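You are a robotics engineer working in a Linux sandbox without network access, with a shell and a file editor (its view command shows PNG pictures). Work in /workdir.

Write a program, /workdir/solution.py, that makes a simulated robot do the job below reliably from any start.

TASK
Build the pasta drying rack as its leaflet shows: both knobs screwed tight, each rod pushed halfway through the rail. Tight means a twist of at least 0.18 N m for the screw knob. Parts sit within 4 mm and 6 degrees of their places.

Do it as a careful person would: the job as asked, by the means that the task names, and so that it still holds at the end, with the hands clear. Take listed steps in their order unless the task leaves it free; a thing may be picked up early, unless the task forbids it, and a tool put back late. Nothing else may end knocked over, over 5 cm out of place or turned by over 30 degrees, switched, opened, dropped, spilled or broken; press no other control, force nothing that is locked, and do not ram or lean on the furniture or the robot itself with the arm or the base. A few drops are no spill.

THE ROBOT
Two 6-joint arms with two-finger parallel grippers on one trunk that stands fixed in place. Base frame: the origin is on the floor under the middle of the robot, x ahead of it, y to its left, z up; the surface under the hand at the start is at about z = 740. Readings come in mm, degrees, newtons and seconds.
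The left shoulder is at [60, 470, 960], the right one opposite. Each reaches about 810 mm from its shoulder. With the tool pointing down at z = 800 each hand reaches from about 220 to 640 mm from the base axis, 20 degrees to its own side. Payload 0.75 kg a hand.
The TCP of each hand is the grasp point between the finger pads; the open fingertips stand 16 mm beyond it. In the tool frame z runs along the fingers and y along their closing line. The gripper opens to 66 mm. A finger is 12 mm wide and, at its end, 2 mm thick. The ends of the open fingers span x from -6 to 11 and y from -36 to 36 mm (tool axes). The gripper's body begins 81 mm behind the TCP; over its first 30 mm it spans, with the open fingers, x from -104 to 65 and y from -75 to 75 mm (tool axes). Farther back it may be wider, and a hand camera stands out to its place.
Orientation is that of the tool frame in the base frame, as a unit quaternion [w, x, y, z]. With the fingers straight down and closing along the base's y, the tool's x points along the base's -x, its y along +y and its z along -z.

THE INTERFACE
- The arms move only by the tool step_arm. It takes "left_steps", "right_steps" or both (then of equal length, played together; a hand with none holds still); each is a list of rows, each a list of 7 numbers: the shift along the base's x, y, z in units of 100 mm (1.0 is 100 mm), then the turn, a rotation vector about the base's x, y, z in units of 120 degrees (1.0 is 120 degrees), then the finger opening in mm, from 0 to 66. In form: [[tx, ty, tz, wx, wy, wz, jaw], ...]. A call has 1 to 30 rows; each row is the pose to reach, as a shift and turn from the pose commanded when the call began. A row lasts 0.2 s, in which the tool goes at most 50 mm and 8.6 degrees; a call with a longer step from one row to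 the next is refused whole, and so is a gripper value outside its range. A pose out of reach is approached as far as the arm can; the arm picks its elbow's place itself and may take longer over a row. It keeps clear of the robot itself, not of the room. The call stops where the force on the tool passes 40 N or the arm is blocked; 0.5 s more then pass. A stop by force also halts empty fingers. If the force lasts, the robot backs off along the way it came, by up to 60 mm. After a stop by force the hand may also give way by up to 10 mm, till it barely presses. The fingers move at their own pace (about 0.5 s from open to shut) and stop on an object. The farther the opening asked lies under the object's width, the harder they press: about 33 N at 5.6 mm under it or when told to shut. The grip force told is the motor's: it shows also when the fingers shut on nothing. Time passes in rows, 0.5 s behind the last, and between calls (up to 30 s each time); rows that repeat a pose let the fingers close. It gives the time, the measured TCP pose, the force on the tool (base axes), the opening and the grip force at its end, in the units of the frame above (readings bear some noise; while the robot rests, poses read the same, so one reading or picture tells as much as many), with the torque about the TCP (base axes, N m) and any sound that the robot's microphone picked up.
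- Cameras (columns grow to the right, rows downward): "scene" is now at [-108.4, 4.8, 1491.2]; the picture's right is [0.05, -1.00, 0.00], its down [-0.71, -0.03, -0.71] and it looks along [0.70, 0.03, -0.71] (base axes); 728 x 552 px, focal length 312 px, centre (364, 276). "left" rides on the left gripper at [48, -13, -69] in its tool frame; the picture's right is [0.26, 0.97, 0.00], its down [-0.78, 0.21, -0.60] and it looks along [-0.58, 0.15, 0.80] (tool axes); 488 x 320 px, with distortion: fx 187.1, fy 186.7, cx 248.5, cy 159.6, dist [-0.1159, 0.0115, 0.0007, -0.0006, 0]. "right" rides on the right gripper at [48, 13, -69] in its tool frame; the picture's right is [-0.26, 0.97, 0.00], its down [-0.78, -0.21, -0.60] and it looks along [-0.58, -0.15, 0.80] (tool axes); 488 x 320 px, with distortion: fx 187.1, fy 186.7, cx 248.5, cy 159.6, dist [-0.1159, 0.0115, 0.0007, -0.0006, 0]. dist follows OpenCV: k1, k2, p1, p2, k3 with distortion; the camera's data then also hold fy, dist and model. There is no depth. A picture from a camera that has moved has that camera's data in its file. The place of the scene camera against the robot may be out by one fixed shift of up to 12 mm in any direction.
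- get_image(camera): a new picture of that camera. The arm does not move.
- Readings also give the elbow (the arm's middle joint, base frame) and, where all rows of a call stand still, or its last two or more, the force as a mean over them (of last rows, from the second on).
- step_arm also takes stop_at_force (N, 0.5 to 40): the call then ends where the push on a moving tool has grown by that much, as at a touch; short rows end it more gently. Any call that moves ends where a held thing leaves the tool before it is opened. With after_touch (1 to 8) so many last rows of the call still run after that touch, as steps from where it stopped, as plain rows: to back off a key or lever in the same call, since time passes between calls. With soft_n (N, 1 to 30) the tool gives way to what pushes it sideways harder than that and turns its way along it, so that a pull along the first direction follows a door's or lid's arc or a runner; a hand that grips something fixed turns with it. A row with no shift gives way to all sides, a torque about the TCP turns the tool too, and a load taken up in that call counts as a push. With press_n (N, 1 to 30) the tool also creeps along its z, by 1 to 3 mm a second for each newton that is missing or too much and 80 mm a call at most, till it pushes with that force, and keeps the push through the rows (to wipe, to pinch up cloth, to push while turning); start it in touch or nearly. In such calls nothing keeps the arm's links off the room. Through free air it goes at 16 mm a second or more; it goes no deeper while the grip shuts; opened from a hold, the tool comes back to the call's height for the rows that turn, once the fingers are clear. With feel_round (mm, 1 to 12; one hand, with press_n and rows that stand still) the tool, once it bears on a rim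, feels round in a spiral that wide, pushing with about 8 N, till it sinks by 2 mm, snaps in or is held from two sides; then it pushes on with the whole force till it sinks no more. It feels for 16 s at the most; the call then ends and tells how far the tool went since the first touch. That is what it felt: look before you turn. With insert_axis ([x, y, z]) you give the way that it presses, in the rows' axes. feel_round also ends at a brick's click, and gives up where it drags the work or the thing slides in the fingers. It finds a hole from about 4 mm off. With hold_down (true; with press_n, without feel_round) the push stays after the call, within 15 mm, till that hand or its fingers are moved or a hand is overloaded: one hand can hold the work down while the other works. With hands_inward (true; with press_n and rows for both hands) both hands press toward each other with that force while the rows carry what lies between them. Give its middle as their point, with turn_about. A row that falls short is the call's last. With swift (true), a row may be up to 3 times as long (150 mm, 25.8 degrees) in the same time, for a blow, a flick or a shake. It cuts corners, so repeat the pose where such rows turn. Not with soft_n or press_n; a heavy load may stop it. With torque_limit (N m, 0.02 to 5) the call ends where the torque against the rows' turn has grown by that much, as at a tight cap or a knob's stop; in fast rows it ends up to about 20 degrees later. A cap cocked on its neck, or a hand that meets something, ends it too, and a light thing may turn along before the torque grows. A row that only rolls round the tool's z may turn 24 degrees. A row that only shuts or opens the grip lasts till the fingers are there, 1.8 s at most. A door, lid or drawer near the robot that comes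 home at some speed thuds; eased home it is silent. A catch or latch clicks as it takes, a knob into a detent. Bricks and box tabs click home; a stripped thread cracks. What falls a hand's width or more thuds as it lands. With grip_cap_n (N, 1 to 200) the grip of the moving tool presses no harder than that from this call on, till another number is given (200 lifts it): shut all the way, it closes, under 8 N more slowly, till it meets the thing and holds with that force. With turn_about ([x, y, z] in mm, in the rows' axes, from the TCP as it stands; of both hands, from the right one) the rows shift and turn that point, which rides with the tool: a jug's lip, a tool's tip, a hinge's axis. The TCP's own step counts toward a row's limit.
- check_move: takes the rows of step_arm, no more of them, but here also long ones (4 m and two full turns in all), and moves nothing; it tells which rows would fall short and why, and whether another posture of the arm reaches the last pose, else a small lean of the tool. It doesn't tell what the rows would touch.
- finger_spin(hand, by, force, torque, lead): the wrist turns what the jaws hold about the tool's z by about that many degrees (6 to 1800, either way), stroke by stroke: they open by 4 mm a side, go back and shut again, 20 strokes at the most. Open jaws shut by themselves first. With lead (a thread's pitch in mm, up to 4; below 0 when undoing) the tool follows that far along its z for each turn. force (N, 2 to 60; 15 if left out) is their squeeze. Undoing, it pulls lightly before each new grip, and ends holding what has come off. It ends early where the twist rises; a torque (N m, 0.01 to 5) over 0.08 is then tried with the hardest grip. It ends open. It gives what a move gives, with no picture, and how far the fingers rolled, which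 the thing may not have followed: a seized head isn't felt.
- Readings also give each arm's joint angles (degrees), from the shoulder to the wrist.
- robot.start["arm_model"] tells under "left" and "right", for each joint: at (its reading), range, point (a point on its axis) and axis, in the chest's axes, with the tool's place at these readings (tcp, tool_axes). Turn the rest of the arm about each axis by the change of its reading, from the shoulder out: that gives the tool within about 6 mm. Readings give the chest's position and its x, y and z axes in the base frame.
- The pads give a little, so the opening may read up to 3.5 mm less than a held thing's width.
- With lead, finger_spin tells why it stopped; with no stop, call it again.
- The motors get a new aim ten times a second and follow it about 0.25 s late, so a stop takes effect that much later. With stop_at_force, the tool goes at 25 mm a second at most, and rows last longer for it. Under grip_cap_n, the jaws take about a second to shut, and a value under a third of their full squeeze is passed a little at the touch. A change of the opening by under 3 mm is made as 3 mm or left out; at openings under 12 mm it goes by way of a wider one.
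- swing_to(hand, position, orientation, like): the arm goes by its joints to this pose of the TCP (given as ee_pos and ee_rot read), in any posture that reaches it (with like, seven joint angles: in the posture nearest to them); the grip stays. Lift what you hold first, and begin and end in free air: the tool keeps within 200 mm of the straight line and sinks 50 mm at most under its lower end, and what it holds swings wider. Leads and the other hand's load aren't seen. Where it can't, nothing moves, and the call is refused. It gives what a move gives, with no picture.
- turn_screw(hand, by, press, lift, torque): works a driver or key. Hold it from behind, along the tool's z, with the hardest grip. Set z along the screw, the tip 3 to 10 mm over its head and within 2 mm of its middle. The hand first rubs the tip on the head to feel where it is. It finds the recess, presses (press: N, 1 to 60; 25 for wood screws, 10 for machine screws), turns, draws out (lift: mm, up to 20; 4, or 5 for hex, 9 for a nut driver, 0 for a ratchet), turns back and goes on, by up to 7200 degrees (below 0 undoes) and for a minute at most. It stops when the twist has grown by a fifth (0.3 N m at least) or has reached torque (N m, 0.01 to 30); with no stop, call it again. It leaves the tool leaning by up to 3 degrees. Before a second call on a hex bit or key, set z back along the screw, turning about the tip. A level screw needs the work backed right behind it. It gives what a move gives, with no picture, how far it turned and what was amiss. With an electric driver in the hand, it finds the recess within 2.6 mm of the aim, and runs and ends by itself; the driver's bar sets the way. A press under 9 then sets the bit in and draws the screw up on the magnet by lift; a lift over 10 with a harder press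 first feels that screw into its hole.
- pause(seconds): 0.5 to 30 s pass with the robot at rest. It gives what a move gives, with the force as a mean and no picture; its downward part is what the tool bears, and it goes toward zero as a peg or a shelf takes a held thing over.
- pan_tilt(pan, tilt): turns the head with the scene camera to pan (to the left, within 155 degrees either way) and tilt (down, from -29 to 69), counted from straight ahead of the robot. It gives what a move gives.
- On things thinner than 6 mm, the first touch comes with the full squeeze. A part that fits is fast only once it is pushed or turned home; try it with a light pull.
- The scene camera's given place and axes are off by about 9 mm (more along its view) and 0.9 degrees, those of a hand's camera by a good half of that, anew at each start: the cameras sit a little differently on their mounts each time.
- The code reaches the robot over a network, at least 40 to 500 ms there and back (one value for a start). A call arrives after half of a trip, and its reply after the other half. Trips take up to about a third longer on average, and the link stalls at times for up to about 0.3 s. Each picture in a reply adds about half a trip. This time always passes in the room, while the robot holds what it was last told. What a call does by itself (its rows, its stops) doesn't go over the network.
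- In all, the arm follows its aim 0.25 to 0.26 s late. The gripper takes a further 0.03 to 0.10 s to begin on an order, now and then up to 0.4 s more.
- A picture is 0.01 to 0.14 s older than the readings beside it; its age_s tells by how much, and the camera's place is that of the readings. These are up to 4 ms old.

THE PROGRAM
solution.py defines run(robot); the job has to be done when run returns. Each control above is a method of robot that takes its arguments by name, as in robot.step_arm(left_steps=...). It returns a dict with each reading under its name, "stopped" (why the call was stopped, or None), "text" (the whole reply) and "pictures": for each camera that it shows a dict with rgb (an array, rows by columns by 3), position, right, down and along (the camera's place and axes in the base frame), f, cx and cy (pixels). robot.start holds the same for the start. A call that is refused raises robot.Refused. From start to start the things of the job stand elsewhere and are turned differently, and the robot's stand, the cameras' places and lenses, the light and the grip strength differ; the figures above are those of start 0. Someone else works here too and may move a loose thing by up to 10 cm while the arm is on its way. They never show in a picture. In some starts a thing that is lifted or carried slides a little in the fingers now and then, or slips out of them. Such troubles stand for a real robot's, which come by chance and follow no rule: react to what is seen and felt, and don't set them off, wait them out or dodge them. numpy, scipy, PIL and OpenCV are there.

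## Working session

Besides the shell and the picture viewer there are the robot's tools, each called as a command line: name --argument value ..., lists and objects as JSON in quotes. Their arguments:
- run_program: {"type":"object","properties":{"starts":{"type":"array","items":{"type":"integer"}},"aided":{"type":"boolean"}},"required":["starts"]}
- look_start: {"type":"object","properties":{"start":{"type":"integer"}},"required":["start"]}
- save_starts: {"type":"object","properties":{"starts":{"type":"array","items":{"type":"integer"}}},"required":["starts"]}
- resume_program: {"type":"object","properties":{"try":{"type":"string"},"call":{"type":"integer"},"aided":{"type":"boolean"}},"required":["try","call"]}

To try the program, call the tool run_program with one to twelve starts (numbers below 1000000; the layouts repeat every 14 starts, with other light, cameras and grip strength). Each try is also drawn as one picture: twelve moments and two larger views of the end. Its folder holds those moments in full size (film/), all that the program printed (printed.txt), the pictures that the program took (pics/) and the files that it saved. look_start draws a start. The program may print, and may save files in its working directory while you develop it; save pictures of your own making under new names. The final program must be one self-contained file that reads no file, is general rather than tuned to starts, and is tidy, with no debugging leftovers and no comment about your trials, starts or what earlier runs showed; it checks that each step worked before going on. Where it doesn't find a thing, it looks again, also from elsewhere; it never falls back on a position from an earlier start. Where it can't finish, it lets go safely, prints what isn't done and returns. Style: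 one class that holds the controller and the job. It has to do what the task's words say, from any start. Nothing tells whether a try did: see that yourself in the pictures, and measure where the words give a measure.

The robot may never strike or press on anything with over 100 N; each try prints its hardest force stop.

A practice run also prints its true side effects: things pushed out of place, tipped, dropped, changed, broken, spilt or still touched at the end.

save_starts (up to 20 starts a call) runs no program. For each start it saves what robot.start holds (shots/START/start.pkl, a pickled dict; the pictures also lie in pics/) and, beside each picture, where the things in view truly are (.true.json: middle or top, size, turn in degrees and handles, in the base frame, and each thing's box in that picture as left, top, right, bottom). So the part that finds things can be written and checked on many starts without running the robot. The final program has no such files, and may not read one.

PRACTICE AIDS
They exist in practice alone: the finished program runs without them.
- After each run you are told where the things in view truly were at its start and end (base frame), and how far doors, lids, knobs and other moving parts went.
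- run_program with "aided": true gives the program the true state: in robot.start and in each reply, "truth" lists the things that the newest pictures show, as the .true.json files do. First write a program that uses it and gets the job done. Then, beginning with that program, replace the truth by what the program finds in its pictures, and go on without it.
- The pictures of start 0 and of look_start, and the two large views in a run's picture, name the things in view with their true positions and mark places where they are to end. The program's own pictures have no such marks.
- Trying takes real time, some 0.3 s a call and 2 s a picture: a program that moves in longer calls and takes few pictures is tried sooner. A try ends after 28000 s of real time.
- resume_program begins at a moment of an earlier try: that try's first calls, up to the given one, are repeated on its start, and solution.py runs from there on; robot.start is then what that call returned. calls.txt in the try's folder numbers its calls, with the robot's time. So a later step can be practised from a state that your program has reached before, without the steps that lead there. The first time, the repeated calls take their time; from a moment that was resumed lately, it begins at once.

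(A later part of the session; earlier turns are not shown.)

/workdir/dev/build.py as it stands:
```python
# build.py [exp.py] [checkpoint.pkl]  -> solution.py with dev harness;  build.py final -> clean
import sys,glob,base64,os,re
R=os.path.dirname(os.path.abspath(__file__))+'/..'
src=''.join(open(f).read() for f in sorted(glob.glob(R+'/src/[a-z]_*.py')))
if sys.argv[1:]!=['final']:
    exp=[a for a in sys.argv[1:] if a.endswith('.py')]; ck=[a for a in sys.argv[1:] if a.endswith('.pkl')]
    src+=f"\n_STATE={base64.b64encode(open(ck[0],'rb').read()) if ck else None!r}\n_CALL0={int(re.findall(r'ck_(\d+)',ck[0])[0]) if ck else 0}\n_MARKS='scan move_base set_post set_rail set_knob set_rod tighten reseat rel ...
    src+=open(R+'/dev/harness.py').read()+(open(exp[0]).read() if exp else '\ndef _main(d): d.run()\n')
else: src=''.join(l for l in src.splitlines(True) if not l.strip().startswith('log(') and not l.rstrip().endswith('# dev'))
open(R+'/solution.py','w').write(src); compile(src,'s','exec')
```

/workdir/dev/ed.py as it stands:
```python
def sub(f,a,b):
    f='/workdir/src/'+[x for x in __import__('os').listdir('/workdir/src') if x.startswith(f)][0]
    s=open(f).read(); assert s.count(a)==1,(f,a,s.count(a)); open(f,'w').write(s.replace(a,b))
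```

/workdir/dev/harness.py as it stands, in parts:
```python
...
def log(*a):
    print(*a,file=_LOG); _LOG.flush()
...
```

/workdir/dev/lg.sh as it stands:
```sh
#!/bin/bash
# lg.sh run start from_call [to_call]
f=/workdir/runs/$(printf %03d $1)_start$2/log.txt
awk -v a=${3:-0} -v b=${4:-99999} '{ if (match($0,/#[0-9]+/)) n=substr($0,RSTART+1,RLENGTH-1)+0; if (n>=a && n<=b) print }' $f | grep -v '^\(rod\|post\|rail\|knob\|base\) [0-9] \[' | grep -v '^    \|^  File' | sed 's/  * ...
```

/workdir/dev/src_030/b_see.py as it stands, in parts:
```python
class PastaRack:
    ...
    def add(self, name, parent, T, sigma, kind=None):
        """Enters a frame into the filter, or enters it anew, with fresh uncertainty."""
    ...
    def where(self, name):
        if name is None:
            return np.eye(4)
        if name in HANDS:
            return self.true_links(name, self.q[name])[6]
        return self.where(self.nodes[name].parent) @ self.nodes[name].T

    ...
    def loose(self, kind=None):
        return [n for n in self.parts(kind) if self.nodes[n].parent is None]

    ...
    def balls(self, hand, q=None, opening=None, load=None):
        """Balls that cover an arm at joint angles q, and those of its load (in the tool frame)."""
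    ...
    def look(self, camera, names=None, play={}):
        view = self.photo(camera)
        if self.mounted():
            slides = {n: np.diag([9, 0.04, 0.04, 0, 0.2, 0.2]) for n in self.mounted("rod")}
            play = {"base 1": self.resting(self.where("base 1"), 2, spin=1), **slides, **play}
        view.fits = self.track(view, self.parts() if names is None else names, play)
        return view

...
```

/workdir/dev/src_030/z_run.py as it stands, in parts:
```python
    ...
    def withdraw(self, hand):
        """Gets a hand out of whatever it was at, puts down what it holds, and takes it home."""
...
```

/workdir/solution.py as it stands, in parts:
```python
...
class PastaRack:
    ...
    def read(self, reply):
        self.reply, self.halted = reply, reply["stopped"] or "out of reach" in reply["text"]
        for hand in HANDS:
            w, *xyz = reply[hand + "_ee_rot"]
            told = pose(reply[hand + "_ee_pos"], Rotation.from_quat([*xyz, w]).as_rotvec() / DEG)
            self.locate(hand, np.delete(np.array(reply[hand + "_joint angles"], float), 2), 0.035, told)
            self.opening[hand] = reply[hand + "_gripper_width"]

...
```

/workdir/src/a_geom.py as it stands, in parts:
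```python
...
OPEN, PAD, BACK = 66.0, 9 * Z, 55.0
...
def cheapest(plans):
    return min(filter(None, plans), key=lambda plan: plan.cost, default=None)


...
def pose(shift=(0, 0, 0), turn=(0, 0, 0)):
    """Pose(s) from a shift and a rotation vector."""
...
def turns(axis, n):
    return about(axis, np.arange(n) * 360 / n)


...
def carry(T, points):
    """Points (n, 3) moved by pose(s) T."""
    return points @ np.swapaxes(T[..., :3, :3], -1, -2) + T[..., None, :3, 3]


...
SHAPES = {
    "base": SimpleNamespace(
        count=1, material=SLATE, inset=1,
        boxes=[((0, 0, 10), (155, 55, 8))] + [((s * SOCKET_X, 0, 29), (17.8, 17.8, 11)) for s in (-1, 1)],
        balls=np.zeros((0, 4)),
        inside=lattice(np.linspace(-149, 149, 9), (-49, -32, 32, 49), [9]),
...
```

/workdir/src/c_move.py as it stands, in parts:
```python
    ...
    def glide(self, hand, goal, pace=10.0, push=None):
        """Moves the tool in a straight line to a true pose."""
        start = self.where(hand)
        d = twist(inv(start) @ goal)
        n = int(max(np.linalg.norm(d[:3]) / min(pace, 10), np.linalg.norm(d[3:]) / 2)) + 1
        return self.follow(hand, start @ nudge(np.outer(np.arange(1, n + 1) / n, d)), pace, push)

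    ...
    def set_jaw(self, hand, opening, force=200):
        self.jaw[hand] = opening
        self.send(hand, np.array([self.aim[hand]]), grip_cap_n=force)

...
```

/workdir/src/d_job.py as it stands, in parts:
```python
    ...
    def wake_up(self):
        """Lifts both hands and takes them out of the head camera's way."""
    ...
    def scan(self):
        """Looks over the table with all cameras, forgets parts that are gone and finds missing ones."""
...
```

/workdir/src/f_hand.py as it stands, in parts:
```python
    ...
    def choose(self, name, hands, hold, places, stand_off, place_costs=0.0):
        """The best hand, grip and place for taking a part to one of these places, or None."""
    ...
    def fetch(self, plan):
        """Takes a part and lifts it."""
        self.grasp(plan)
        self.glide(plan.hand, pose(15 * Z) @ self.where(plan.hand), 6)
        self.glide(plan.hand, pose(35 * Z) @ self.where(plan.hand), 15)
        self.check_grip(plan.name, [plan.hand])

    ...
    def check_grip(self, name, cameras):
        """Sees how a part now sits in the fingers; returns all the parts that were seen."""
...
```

View /workdir/runs/032_start154/film.png

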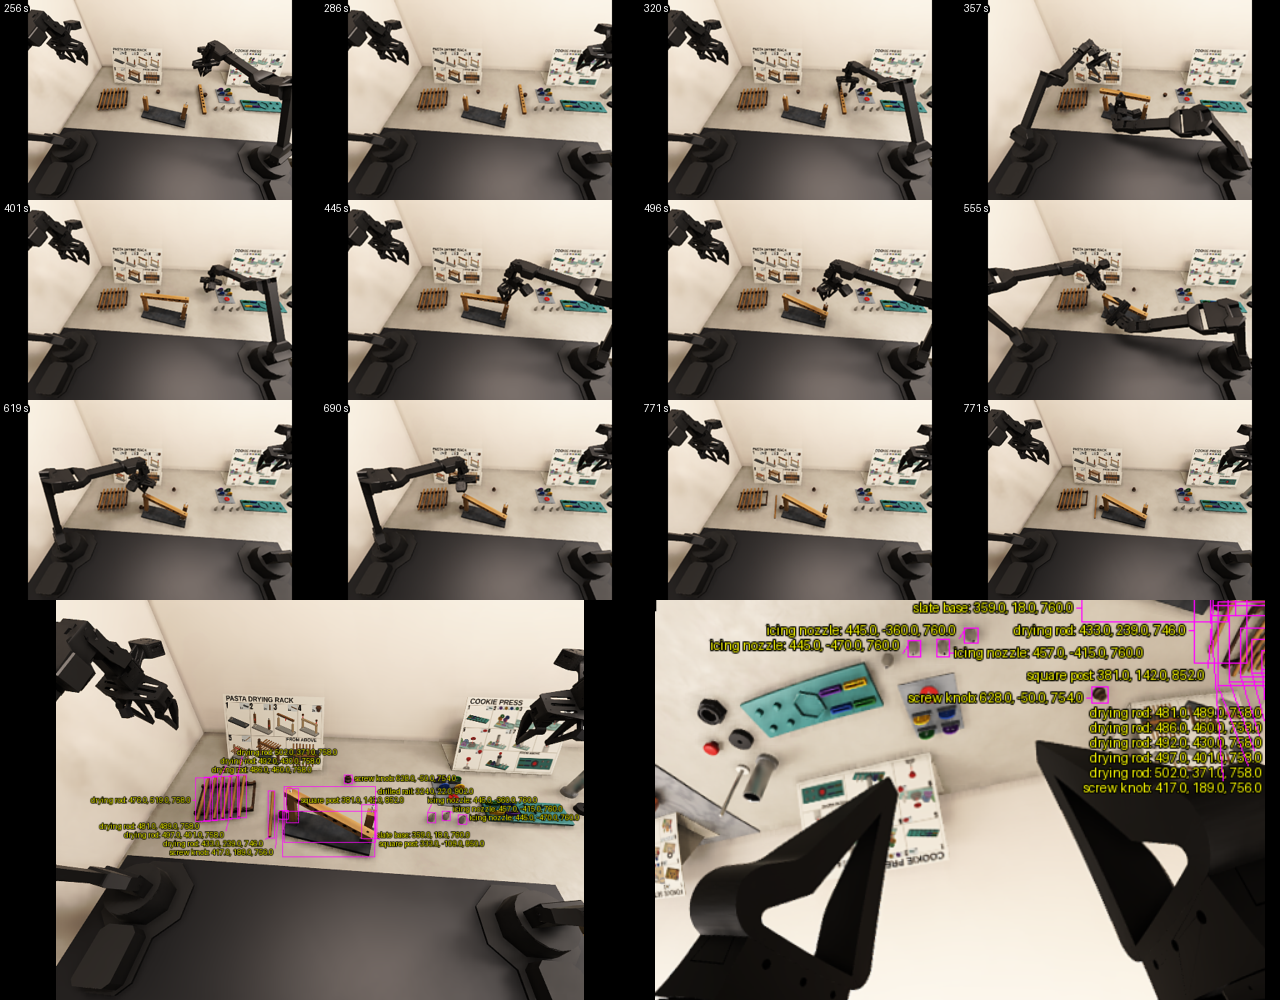

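```bash
cd /workdir/dev; cat > e13.py <<'E'
def _main(d):
    d.wake_up(); d.scan()
    for kind,hand,hold in (('rod','left',0),('rail','right',0)):
        try:
            shape=SHAPES[kind]
            plan=cheapest(d.choose(n,[hand],h,(pose(60*Z)@d.where(n))[None],45*Z) for n in d.loose(kind) for h in shape.holds[:2])
            name=plan.name
            d.fetch(plan)
            d.glide(hand,pose(150*Z)@d.where(hand),20)
            for cap in (1.5,1,1,1):
                d.set_jaw(hand,0,cap)
                T=d.where(hand)
                for k in range(2):
                    d.glide(hand,pose(-20*Z)@T,40); d.glide(hand,T,40)
                d.set_jaw(hand,0)
                d.look('scene',[])
                d.check_grip(name,[hand])
            d.suspects.add(name)
        except Setback as e:
            log('SETBACK',e); print(e)
        try:
            d.withdraw(hand)
        except Setback as e:
            log('SETBACK',e); print(e)
        d.look('scene',[])
        d.suspects.clear()
E
cd ..; python3 dev/build.py dev/e13.py
```

```text
(no output)
```

run_program --starts '[148,151,155]'

```text
start 148: the program ran to its end; ended at 296 s after 162 calls; force stops 0; side effects: none; picture: runs/033_start148/film.png
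truly, at the start (base frame, mm): slate base middle [608.0, 33.0, 760.0], turned -60.0 degrees; square post middle [527.0, -194.0, 832.0], turned -123.0 degrees; square post middle [662.0, -240.0, 832.0], turned -123.0 degrees; drilled rail middle [553.0, -326.0, 752.0], turned 6.0 degrees; drying rod middle [525.0, 429.0, 758.0], turned -126.0 degrees; drying rod middle [508.0, 405.0, 758.0], turned -126.0 degrees; drying rod middle [490.0, 381.0, 758.0], turned -126.0 degrees; drying rod middle [472.0, 357.0, 758.0], turned -126.0 degrees; drying rod middle [454.0, 333.0, 758.0], turned -126.0 degrees; drying rod middle [437.0, 308.0, 758.0], turned -126.0 degrees; drying rod middle [419.0, 284.0, 758.0], turned -126.0 degrees; screw knob middle [404.0, -95.0, 754.0], turned -109.0 degrees; screw knob middle [392.0, -1.0, 754.0], turned 119.0 degrees; rod rest middle [473.0, 358.0, 749.0], turned -126.0 degrees
truly, at the end (base frame, mm): slate base middle [608.0, 33.0, 760.0], turned -60.0 degrees; square post middle [527.0, -194.0, 832.0], turned -123.0 degrees; square post middle [662.0, -240.0, 832.0], turned -123.0 degrees; drilled rail middle [425.0, -261.0, 752.0], turned -23.0 degrees; drying rod middle [525.0, 429.0, 758.0], turned -126.0 degrees; drying rod middle [508.0, 405.0, 758.0], turned -126.0 degrees; drying rod middle [490.0, 381.0, 758.0], turned -126.0 degrees; drying rod middle [472.0, 357.0, 758.0], turned -126.0 degrees; drying rod middle [455.0, 333.0, 758.0], turned -126.0 degrees; drying rod middle [323.0, 86.0, 746.0], turned -31.0 degrees; drying rod middle [419.0, 284.0, 758.0], turned -126.0 degrees; screw knob middle [404.0, -95.0, 754.0], turned -109.0 degrees; screw knob middle [392.0, -1.0, 754.0], turned 119.0 degrees; icing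 nozzle middle [495.0, -410.0, 760.0], turned -90.0 degrees; icing nozzle middle [507.0, -465.0, 760.0], turned -90.0 degrees
real 427 cpu 29

start 151: the program ran to its end; ended at 278 s after 152 calls; force stops 0; side effects: none; picture: runs/033_start151/film.png
truly, at the start (base frame, mm): slate base middle [474.0, 68.0, 760.0], turned 121.0 degrees; square post middle [547.0, -131.0, 832.0], turned -87.0 degrees; square post middle [653.0, -128.0, 832.0], turned -62.0 degrees; drilled rail middle [493.0, -279.0, 752.0], turned -5.0 degrees; drying rod middle [473.0, 473.0, 758.0], turned -65.0 degrees; drying rod middle [486.0, 445.0, 758.0], turned -65.0 degrees; drying rod middle [499.0, 418.0, 758.0], turned -65.0 degrees; drying rod middle [511.0, 391.0, 758.0], turned -65.0 degrees; drying rod middle [524.0, 364.0, 758.0], turned -65.0 degrees; drying rod middle [536.0, 336.0, 758.0], turned -65.0 degrees; drying rod middle [549.0, 309.0, 758.0], turned -65.0 degrees; screw knob middle [431.0, -163.0, 754.0], turned 126.0 degrees; screw knob middle [626.0, -186.0, 754.0], turned 5.0 degrees; icing nozzle middle [445.0, -360.0, 760.0], turned -90.0 degrees; rod rest middle [510.0, 392.0, 749.0], turned -65.0 degrees; icing nozzle middle [457.0, -415.0, 760.0], turned -90.0 degrees
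truly, at the end (base frame, mm): slate base middle [474.0, 68.0, 760.0], turned 121.0 degrees; square post middle [547.0, -131.0, 832.0], turned -87.0 degrees; square post middle [653.0, -128.0, 832.0], turned -62.0 degrees; drilled rail middle [475.0, -267.0, 752.0], turned 171.0 degrees; drying rod middle [473.0, 473.0, 758.0], turned -65.0 degrees; drying rod middle [283.0, 87.0, 746.0], turned -167.0 degrees; drying rod middle [499.0, 418.0, 758.0], turned -65.0 degrees; drying rod middle [511.0, 391.0, 758.0], turned -65.0 degrees; drying rod middle [524.0, 364.0, 758.0], turned -65.0 degrees; drying rod middle [536.0, 336.0, 758.0], turned -65.0 degrees; drying rod middle [549.0, 309.0, 758.0], turned -65.0 degrees; screw knob middle [431.0, -163.0, 754.0], turned 126.0 degrees; screw knob middle [626.0, -186.0, 754.0], turned 5.0 degrees; icing nozzle middle [457.0, -415.0, 760.0], turned -90.0 degrees; icing nozzle middle [445.0, -470.0, 760.0], turned -90.0 degrees; icing nozzle middle [445.0, -360.0, 760.0], turned -90.0 degrees
the rail 1 has shifted in the fingers
real 416 cpu 32

start 155: the program ran to its end; ended at 273 s after 164 calls; force stops 0; side effects: none; picture: runs/033_start155/film.png
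truly, at the start (base frame, mm): slate base middle [463.0, 88.0, 760.0], turned 156.0 degrees; square post middle [703.0, -42.0, 832.0], turned -110.0 degrees; square post middle [541.0, -119.0, 832.0], turned -89.0 degrees; drilled rail middle [637.0, -245.0, 752.0], turned 178.0 degrees; drying rod middle [461.0, 451.0, 758.0], turned -126.0 degrees; drying rod middle [443.0, 427.0, 758.0], turned -126.0 degrees; drying rod middle [426.0, 403.0, 758.0], turned -126.0 degrees; drying rod middle [408.0, 378.0, 758.0], turned -126.0 degrees; drying rod middle [391.0, 354.0, 758.0], turned -126.0 degrees; drying rod middle [373.0, 330.0, 758.0], turned -126.0 degrees; drying rod middle [356.0, 305.0, 758.0], turned -126.0 degrees; screw knob middle [365.0, -157.0, 754.0], turned 149.0 degrees; screw knob middle [483.0, -140.0, 754.0], turned 166.0 degrees; rod rest middle [409.0, 380.0, 749.0], turned -126.0 degrees; icing nozzle middle [445.0, -360.0, 760.0], turned -90.0 degrees; icing nozzle middle [457.0, -415.0, 760.0], turned -90.0 degrees
truly, at the end (base frame, mm): slate base middle [463.0, 88.0, 760.0], turned 156.0 degrees; square post middle [703.0, -42.0, 832.0], turned -110.0 degrees; square post middle [541.0, -119.0, 832.0], turned -89.0 degrees; drilled rail middle [515.0, -270.0, 752.0], turned 164.0 degrees; drying rod middle [559.0, 293.0, 746.0], turned -28.0 degrees; drying rod middle [443.0, 427.0, 758.0], turned -126.0 degrees; drying rod middle [426.0, 403.0, 758.0], turned -126.0 degrees; drying rod middle [408.0, 379.0, 758.0], turned -126.0 degrees; drying rod middle [391.0, 354.0, 758.0], turned -126.0 degrees; drying rod middle [373.0, 330.0, 758.0], turned -126.0 degrees; drying rod middle [356.0, 305.0, 758.0], turned -126.0 degrees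; screw knob middle [365.0, -157.0, 754.0], turned 149.0 degrees; screw knob middle [483.0, -140.0, 754.0], turned 166.0 degrees; icing nozzle middle [457.0, -415.0, 760.0], turned -90.0 degrees; icing nozzle middle [445.0, -470.0, 760.0], turned -90.0 degrees; icing nozzle middle [445.0, -360.0, 760.0], turned -90.0 degrees
real 411 cpu 31
```

```bash
cd /workdir; for s in 148 151 155; do echo "## $s"; dev/lg.sh 33 $s 42 | grep -v "look scene" | grep "look\|SETBACK\|TEXT" | sed 's/dcam \[[^]]*\]//' | cut -c1-150; done
```

```text
## 148
 #43 look left  base1:130/139 rod3:74/95
 #45 look left  base1:20/24 rod3:80/85
 #51 look left  rod3:47/50
 #60 look left  rail1:0/19! rod3:39/40
 #68 look left  rail1:0/21! rod3:37/40
 #76 look left  rail1:14/24 rod3:37/40
 #84 look left  rail1:14/24 rod3:35/39
 #89 look left  base1:76/76 rod3:41/42
 #98 look left  rod3:93/95
 #102 look right  post1:49/49 post2:37/46 rail1:74/74
 #104 look right  post1:25/25 post2:15/24 rail1:81/81
 #113 look right  post2:29/40 rail1:67/67
 #122 look right  base1:27/27 post2:98/106 rail1:67/67
 #130 look right  base1:31/31 post2:100/106 rail1:65/65M(1.1mm,2.5d)
 #138 look right  base1:35/35 post2:103/106 rail1:67/67
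 #146 look right  base1:35/35 post2:102/107 rail1:67/68
 #151 look right  base1:51/51 post1:68/68 rail1:67/67(1.0mm,0.2d)
 #160 look right  rail1:74/74
## 151
 #43 look left  rod7:84/87
 #50 look left  rod7:39/46(1.1mm,0.2d)
 #59 look left  rod7:42/46
 #67 look left  rod7:42/46
 #75 look left  rod7:44/46
 #83 look left  rod7:42/46
 #88 look left  base1:98/100 rail1:11/11 rod7:42/43(1.0mm,0.2d)
 #97 look left  base1:65/87(1.0mm,0.0d) rail1:115/125(1.1mm,0.0d) rod7:86/96
 #101 look right  base1:33/34 post2:26/26 rail1:85/85
 #103 look right  post2:18/18 rail1:84/84
 #109 look right  base1:21/22 post2:48/48 rail1:73/73(1.0mm,0.4d)
 #118 look right  base1:94/94 post1:29/29 post2:105/106 rail1:67/67M(0.6mm,1.0d)
 #126 look right  base1:94/94 post1:31/31 post2:105/106 rail1:7/42w64!
 #126 look right  
 #134 look right  base1:95/95 post1:31/31 post2:106/106 rail1:7/41w65!
 #134 look right  rail1:9/44w59!
SETBACK the rail 1 has shifted in the fingers
 #140 look right  base1:0/103! rail1:6/41!
 #150 look right  base1:38/50 post2:58/60 rail1:86/86(1.0mm,0.3d)
## 155
 #42 look left  rod6:78/88
 #44 look left  rod6:86/87
 #54 look left  base1:24/35w28! rail1:18/21 post2:50/51 rod6:19/20
 #63 look left  base1:60/77w6 rail1:50/52 post2:83/91 rod6:15/19
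 #71 look left  base1:61/77w6 rail1:50/55 post2:86/91 rod6:15/19
 #79 look left  base1:60/78w6 rail1:54/55 post2:87/91 rod6:18/19
 #87 look left  base1:63/79 rail1:55/57 post2:83/91 rod6:18/19
 #92 look left  rod6:18/18
 #102 look left  rod6:83/89
 #106 look right  post1:23/27 rail1:77/77
 #108 look right  post1:15/15 rail1:71/72
 #114 look right  post1:31/32 rail1:60/63
 #123 look right  post1:100/106 rail1:61/61M(1.0mm,2.9d)
 #131 look right  post1:103/106 rail1:60/61M
 #139 look right  post1:102/106 rail1:61/61
 #147 look right  post1:102/106 rail1:60/61
 #152 look right  rail1:59/61
 #162 look right  post2:25/25 rail1:72/72
```

```bash
cd /workdir/dev; cat > e13.py <<'E'
def _main(d):
    d.wake_up(); d.scan()
    for swing in (80,45):
        hand='left'
        h=hold(12,22,turns(Z,2),(-45,0,-2),[55])
        plan=cheapest(d.choose(n,[hand],h,(pose(60*Z)@d.where(n))[None],45*Z) for n in d.loose('rod'))
        name=plan.name
        d.fetch(plan)
        d.glide(hand,pose(170*Z)@d.where(hand),20)
        node=d.nodes[name]
        far=lambda T: max(carry(T,SHAPES['rod'].balls[:,:3])-PAD,key=np.linalg.norm)[2]
        node.T=min((pose(PAD,s*swing*Y)@pose(-PAD)@node.T for s in (-1,1)),key=far)
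        try:
            d.check_grip(name,[hand])
            log('NOT NOTICED'); d.suspects.add(name)
        except Setback as e:
            log('SETBACK',e); print(e)
        try:
            d.withdraw(hand)
        except Setback as e:
            log('SETBACK',e); print(e)
            d.withdraw(hand)
        d.look('scene',[])
        d.suspects.clear()
E
cd ..; python3 dev/build.py dev/e13.py
```

```text
(no output)
```

run_program --starts '[148,151]'

```text
start 148: the program ran to its end; ended at 119 s after 41 calls; force stops 0; side effects: none; picture: runs/034_start148/film.png
truly, at the start (base frame, mm): slate base middle [608.0, 33.0, 760.0], turned -60.0 degrees; square post middle [527.0, -194.0, 832.0], turned -123.0 degrees; square post middle [662.0, -240.0, 832.0], turned -123.0 degrees; drilled rail middle [553.0, -326.0, 752.0], turned 6.0 degrees; drying rod middle [525.0, 429.0, 758.0], turned -126.0 degrees; drying rod middle [508.0, 405.0, 758.0], turned -126.0 degrees; drying rod middle [490.0, 381.0, 758.0], turned -126.0 degrees; drying rod middle [472.0, 357.0, 758.0], turned -126.0 degrees; drying rod middle [454.0, 333.0, 758.0], turned -126.0 degrees; drying rod middle [437.0, 308.0, 758.0], turned -126.0 degrees; drying rod middle [419.0, 284.0, 758.0], turned -126.0 degrees; screw knob middle [404.0, -95.0, 754.0], turned -109.0 degrees; screw knob middle [392.0, -1.0, 754.0], turned 119.0 degrees; rod rest middle [473.0, 358.0, 749.0], turned -126.0 degrees
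truly, at the end (base frame, mm): slate base middle [608.0, 33.0, 760.0], turned -60.0 degrees; square post middle [527.0, -194.0, 832.0], turned -123.0 degrees; square post middle [662.0, -240.0, 832.0], turned -123.0 degrees; drilled rail middle [553.0, -326.0, 752.0], turned 6.0 degrees; drying rod middle [525.0, 429.0, 758.0], turned -126.0 degrees; drying rod middle [508.0, 405.0, 758.0], turned -126.0 degrees; drying rod middle [490.0, 381.0, 758.0], turned -126.0 degrees; drying rod middle [472.0, 357.0, 758.0], turned -126.0 degrees; drying rod middle [454.0, 333.0, 758.0], turned -126.0 degrees; drying rod middle [437.0, 308.0, 758.0], turned -126.0 degrees; drying rod middle [419.0, 284.0, 758.0], turned -126.0 degrees; screw knob middle [404.0, -95.0, 754.0], turned -109.0 degrees; screw knob middle [392.0, -1.0, 754.0], turned 119.0 degrees; icing nozzle middle [495.0, -410.0, 760.0], turned -90.0 degrees; icing nozzle middle [507.0, -465.0, 760.0], turned -90.0 degrees
Traceback (most recent call last):
  File "solution.py", line 2008, in run
    try: _main(d)
         ~~~~~^^^
  File "solution.py", line 2019, in _main
    name=plan.name
         ^^^^^^^^^
AttributeError: 'NoneType' object has no attribute 'name'

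real 151 cpu 25

start 151: the program ran to its end; ended at 115 s after 40 calls; force stops 0; side effects: none; picture: runs/034_start151/film.png
truly, at the start (base frame, mm): slate base middle [474.0, 68.0, 760.0], turned 121.0 degrees; square post middle [547.0, -131.0, 832.0], turned -87.0 degrees; square post middle [653.0, -128.0, 832.0], turned -62.0 degrees; drilled rail middle [493.0, -279.0, 752.0], turned -5.0 degrees; drying rod middle [473.0, 473.0, 758.0], turned -65.0 degrees; drying rod middle [486.0, 445.0, 758.0], turned -65.0 degrees; drying rod middle [499.0, 418.0, 758.0], turned -65.0 degrees; drying rod middle [511.0, 391.0, 758.0], turned -65.0 degrees; drying rod middle [524.0, 364.0, 758.0], turned -65.0 degrees; drying rod middle [536.0, 336.0, 758.0], turned -65.0 degrees; drying rod middle [549.0, 309.0, 758.0], turned -65.0 degrees; screw knob middle [431.0, -163.0, 754.0], turned 126.0 degrees; screw knob middle [626.0, -186.0, 754.0], turned 5.0 degrees; icing nozzle middle [445.0, -360.0, 760.0], turned -90.0 degrees; rod rest middle [510.0, 392.0, 749.0], turned -65.0 degrees; icing nozzle middle [457.0, -415.0, 760.0], turned -90.0 degrees
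truly, at the end (base frame, mm): slate base middle [474.0, 68.0, 760.0], turned 121.0 degrees; square post middle [547.0, -131.0, 832.0], turned -87.0 degrees; square post middle [653.0, -128.0, 832.0], turned -62.0 degrees; drilled rail middle [493.0, -279.0, 752.0], turned -5.0 degrees; drying rod middle [473.0, 473.0, 758.0], turned -65.0 degrees; drying rod middle [486.0, 445.0, 758.0], turned -65.0 degrees; drying rod middle [499.0, 418.0, 758.0], turned -65.0 degrees; drying rod middle [511.0, 391.0, 758.0], turned -65.0 degrees; drying rod middle [524.0, 364.0, 758.0], turned -65.0 degrees; drying rod middle [536.0, 336.0, 758.0], turned -65.0 degrees; drying rod middle [549.0, 309.0, 758.0], turned -65.0 degrees; screw knob middle [431.0, -163.0, 754.0], turned 126.0 degrees; screw knob middle [626.0, -186.0, 754.0], turned 5.0 degrees; icing nozzle middle [457.0, -415.0, 760.0], turned -90.0 degrees; icing nozzle middle [445.0, -470.0, 760.0], turned -90.0 degrees; icing nozzle middle [445.0, -360.0, 760.0], turned -90.0 degrees
Traceback (most recent call last):
  File "solution.py", line 2008, in run
    try: _main(d)
         ~~~~~^^^
  File "solution.py", line 2019, in _main
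    name=plan.name
         ^^^^^^^^^
AttributeError: 'NoneType' object has no attribute 'name'

real 145 cpu 27
```

```bash
cd /workdir/dev; sed -i 's/d.wake_up(); d.scan()/pass/; s/(80,45)/(65,40)/; s/,\[55\])/,[35])/' e13.py; cd ..; python3 dev/build.py dev/e13.py runs/034_start151/ck_40.pkl
```

```text
(no output)
```

resume_program --try "034_start151" --call 40

```text
start 151: the program ran to its end; ended at 227 s after 59 calls; force stops 0; side effects: none; picture: runs/035_start151/film.png
truly, at the start (base frame, mm): slate base middle [474.0, 68.0, 760.0], turned 121.0 degrees; square post middle [547.0, -131.0, 832.0], turned -87.0 degrees; square post middle [653.0, -128.0, 832.0], turned -62.0 degrees; drilled rail middle [493.0, -279.0, 752.0], turned -5.0 degrees; drying rod middle [473.0, 473.0, 758.0], turned -65.0 degrees; drying rod middle [486.0, 445.0, 758.0], turned -65.0 degrees; drying rod middle [499.0, 418.0, 758.0], turned -65.0 degrees; drying rod middle [511.0, 391.0, 758.0], turned -65.0 degrees; drying rod middle [524.0, 364.0, 758.0], turned -65.0 degrees; drying rod middle [536.0, 336.0, 758.0], turned -65.0 degrees; drying rod middle [549.0, 309.0, 758.0], turned -65.0 degrees; screw knob middle [431.0, -163.0, 754.0], turned 126.0 degrees; screw knob middle [626.0, -186.0, 754.0], turned 5.0 degrees; icing nozzle middle [445.0, -360.0, 760.0], turned -90.0 degrees; rod rest middle [510.0, 392.0, 749.0], turned -65.0 degrees; icing nozzle middle [457.0, -415.0, 760.0], turned -90.0 degrees
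truly, at the end (base frame, mm): slate base middle [474.0, 68.0, 760.0], turned 121.0 degrees; square post middle [547.0, -131.0, 832.0], turned -87.0 degrees; square post middle [653.0, -128.0, 832.0], turned -62.0 degrees; drilled rail middle [493.0, -279.0, 752.0], turned -5.0 degrees; drying rod middle [473.0, 473.0, 758.0], turned -65.0 degrees; drying rod middle [486.0, 446.0, 758.0], turned -65.0 degrees; drying rod middle [499.0, 418.0, 758.0], turned -65.0 degrees; drying rod middle [511.0, 391.0, 758.0], turned -65.0 degrees; drying rod middle [524.0, 364.0, 758.0], turned -65.0 degrees; drying rod middle [272.0, 116.0, 746.0], turned -11.0 degrees; drying rod middle [549.0, 309.0, 758.0], turned -65.0 degrees; screw knob middle [431.0, -163.0, 754.0], turned 126.0 degrees; screw knob middle [626.0, -186.0, 754.0], turned 5.0 degrees; icing nozzle middle [445.0, -470.0, 760.0], turned -90.0 degrees; icing nozzle middle [457.0, -415.0, 760.0], turned -90.0 degrees; icing nozzle middle [445.0, -360.0, 760.0], turned -90.0 degrees
the rod 1 has shifted in the fingers
real 148 cpu 5
```

```bash
cd /workdir; dev/lg.sh 35 151 | cut -c1-170 | sed 's/dcam \[[^]]*\]//; s/dq \[[^]]*\]//'
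```

```text
 #41 drive left t=118.2 (3.4) at [448.8 296.5 832.3] err [0.8 -0.7 2.1]  F [1.5, -1.9, 2.9] w 66.0 
 #42 look left  rod1:89/96
 #43 drive left t=120.5 (2.3) at [469.7 310 790.2] err [-3 1.6 -0.6]  F [-6.0, 3.2, 3.4] w 21.9 
 #44 look left  rod1:69/79
 #45 drive left t=122.5 (2.0) at [478.8 313.2 776.7] err [-2.1 1 -1]  F [-6.2, 3.3, 3.5] w 21.9 
 #46 drive left t=123.8 (1.3) at [480.7 311.3 777.4] err [-0.2 -0.9 -0.4]  F [-5.7, 2.6, 3.3] w 21.9 
 #47 drive left t=125.5 (1.7) at [489 316.6 764.2] err [-0.2 0.6 -0.4]  F [-5.1, 2.8, 3.4] w 21.9 
 #49 drive left t=128.4 (1.6) at [490.3 316.5 778] err [-0.3 0.1 -1.9]  F [5.6, -2.3, -6.0] w 10.5 
 #50 drive left t=130.3 (1.9) at [488.1 317.7 810.7] err [-2.2 1.1 -2.4]  F [2.5, -1.8, -4.7] w 10.5 
 #51 look left  rod1:22/22(2.8mm,2.8d)
 #52 drive left t=133.7 (3.4) at [488.5 317.8 978.9] err [0.5 -0.2 -1.2]  F [0.4, 0.3, -5.4] w 10.5 
 #53 look left  rod1:5/37w48!
 #53 look left  rod1:5/28w35!
SETBACK the rod 1 has shifted in the fingers
 #57 drive left t=144.3 (6.4) at [240.2 108 945.4] err [0.4 0.1 -0.1]  F [-2.2, 8.4, -1.2] w 10.5 
 #58 look left  base1:99/108 post1:41/43 post2:70/70 rod1:13/37w21!
 #60 drive left t=148.9 (2.2) at [239.9 107.1 911] err [0.2 -0.8 0.6]  F [0.6, -1.8, 2.7] w 11.1 
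 #62 drive left t=156.9 (8.0) at [310.4 238.3 762.8] err [-0.1 -0.7 1.3]  F [0.6, -1.4, 2.7] w 11.2 
 #63 drive left t=158.1 (1.2) at [309.5 239.8 760.7] err [-1 0.8 -0.7]  F [-0.5, 1.1, 2.9] w 11.2 
 #64 drive left t=159.8 (1.7) at [309.7 240.2 754.6] err [-0.9 1.2 4.7]  F [-9.7, 9.4, 19.6] w 11.2 
 #66 drive left t=162.7 (1.7) at [309.5 229 771.3] err [-0.4 2 -0.5]  F [0.3, 3.1, -5.8] w 36.4 
 #67 drive left t=164.5 (1.8) at [299.9 212.8 800.5] err [-0.4 0.3 -0.3]  F [-0.5, 1.2, -4.7] w 36.4 
 #68 look left  base1:108/108 rod1:91/96(0.4mm,1.2d)
 #69 drive left t=169.8 (5.3) at [357.2 419 1178] err [-0.2 -0.7 0.8]  F [2.3, -1.5, -3.3] w 66.0 
 #70 look scene  
 #71 drive left t=174.8 (5.0) at [336.4 289.5 826.1] err [1.9 -0.4 0.6]  F [2.0, -0.1, 2.7] w 66.0 
 #72 look left  base1:45/58 rail1:24/29 post1:11/12 rod1:97/101
 #73 drive left t=177.1 (2.3) at [322.5 265.9 786.3] err [0.7 0.6 0.2]  F [1.3, 1.1, 2.2] w 22.3 
 #74 look left  base1:21/49 rod1:81/87
 #75 drive left t=179.2 (2.1) at [317.8 256.7 773.7] err [0.2 -0.3 0.6]  F [0.4, 0.3, 3.8] w 22.3 
 #76 drive left t=180.9 (1.7) at [313.3 249.2 759.8] err [-0.1 0.4 -0.1]  F [1.6, 0.5, 2.9] w 22.3 
 #78 drive left t=183.9 (1.7) at [313.1 248.9 774.6] err [0.3 -0.4 0.2]  F [5.3, -2.7, -6.4] w 10.5 
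 #79 drive left t=185.7 (1.8) at [312.5 250 809.2] err [-0.6 1.1 -0.4]  F [4.3, -1.9, -6.2] w 10.5 
 #80 look left  base1:96/120 post2:73/73 rod1:33/33
 #81 drive left t=189.3 (3.6) at [314.2 250.7 979.5] err [1.3 0.8 0.1]  F [-0.4, 0.1, -5.2] w 10.5 
 #82 look left  base1:120/156 rail1:62/63 post1:81/82 post2:105/106 rod1:11/29!
 #82 look left  rod1:12/28!
NOT NOTICED
 #87 drive left t=201.8 (8.1) at [289.9 224.8 956.5] err [-0.3 -0.3 1.2]  F [1.6, -0.5, -2.7] w 10.5 
 #88 look left  base1:52/52 rod1:10/28w28!
 #90 drive left t=206.7 (2.5) at [289.9 224.8 920.4] err [-0.3 -0.4 0.2]  F [1.1, -0.2, 3.5] w 11.1 
 #91 drive left t=213.5 (6.8) at [260.1 80.4 770.6] err [-0.6 1.4 -0.5]  F [-3.0, 5.3, 3.2] w 11.2 
 #92 drive left t=214.8 (1.3) at [260.8 79 770.6] err [0.2 0 -0.5]  F [-2.8, 7.0, 2.4] w 11.1 
 #93 drive left t=216.6 (1.8) at [261.2 77.9 759.4] err [0.6 -1.1 -0.1]  F [-0.1, 0.2, 2.7] w 11.1 
 #95 drive left t=219.5 (1.6) at [260.9 82 777.4] err [0.1 0.5 -0.3]  F [3.0, -7.3, -4.9] w 36.0 
 #96 drive left t=221.4 (1.9) at [261.6 86.9 810.6] err [0.1 1.8 -1.7]  F [3.6, -5.6, -4.3] w 36.0 
 #97 look left  base1:13/13(0.9mm,0.1d) rod1:75/85(2.3mm,0.4d)
 #98 drive left t=226.1 (4.7) at [357.5 421.1 1176.9] err [-0.3 0.1 -0.3]  F [1.1, -0.8, -4.9] w 66.0 
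 #99 look scene  
== CHECKPOINT end call 99 t=226.1
```

View /workdir/runs/035_start151/film.png

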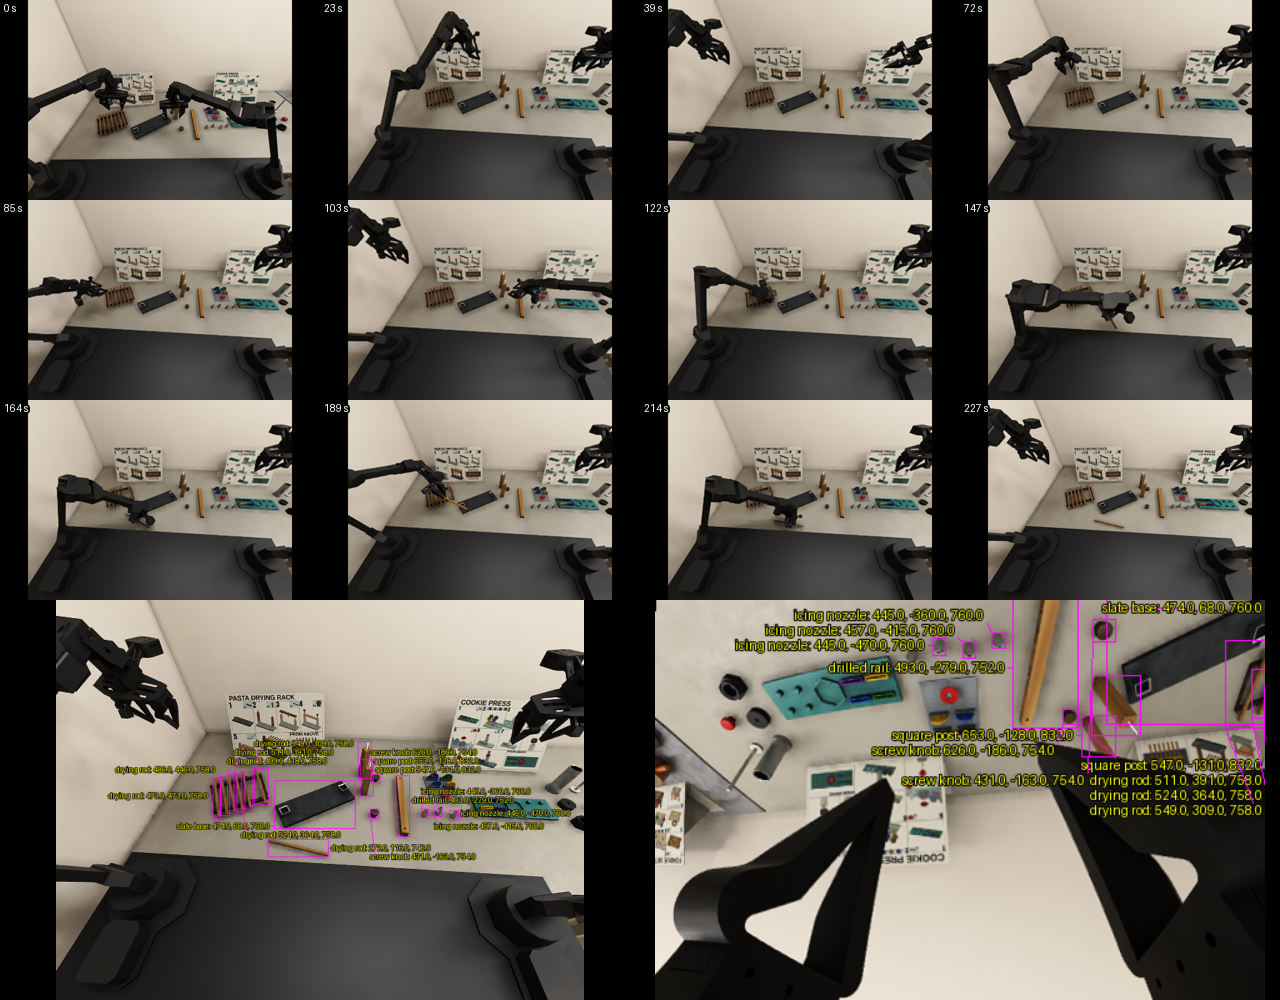

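```bash
cd /workdir/dev; cat > p.py <<'E'
from ed import sub
sub('g','''        if name not in seen or seen.isdisjoint(guides):
            raise''','''        if name not in seen or seen.isdisjoint(guides):
            self.suspects |= {name} - seen
            raise''')
E
python3 p.py; cd ..; python3 dev/build.py final; python3 -m pyflakes solution.py 2>/dev/null || echo "no pyflakes"; wc solution.py; grep -n "log(\|# dev\|_tb\|open(\|pickle\|start [0-9]\|trial" solution.py; awk 'length>130' solution.py | wc -l; python3 - <<'E'
import ast,re
src=open('/workdir/solution.py').read(); t=ast.parse(src)
names=[n.name for n in ast.walk(t) if isinstance(n,ast.FunctionDef)]
for n in names:
    if len(re.findall(r'\b'+n+r'\b',src))<2: print('unused fn',n)
for n in t.body:
    if isinstance(n,ast.Assign):
        for x in ast.walk(n.targets[0]):
            if isinstance(x,ast.Name) and len(re.findall(r'\b'+x.id+r'\b',src))<2: print('unused const',x.id)
for f in ast.walk(t):
    if isinstance(f,ast.FunctionDef):
        st={x.id for x in ast.walk(f) if isinstance(x,ast.Name) and isinstance(x.ctx,ast.Store)}|{a.arg for a in f.args.args}
        ld={x.id for x in ast.walk(f) if isinstance(x,ast.Name) and isinstance(x.ctx,ast.Load)}
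        if st-ld-{'_','self'}: print(f.name,st-ld)
E
```

```text
no pyflakes
  1935  12451 102600 solution.py
5
unused fn __init__
```

```bash
cd /workdir; cp -r src dev/src_036; cp solution.py dev/final_036.py
```

```text
(no output)
```

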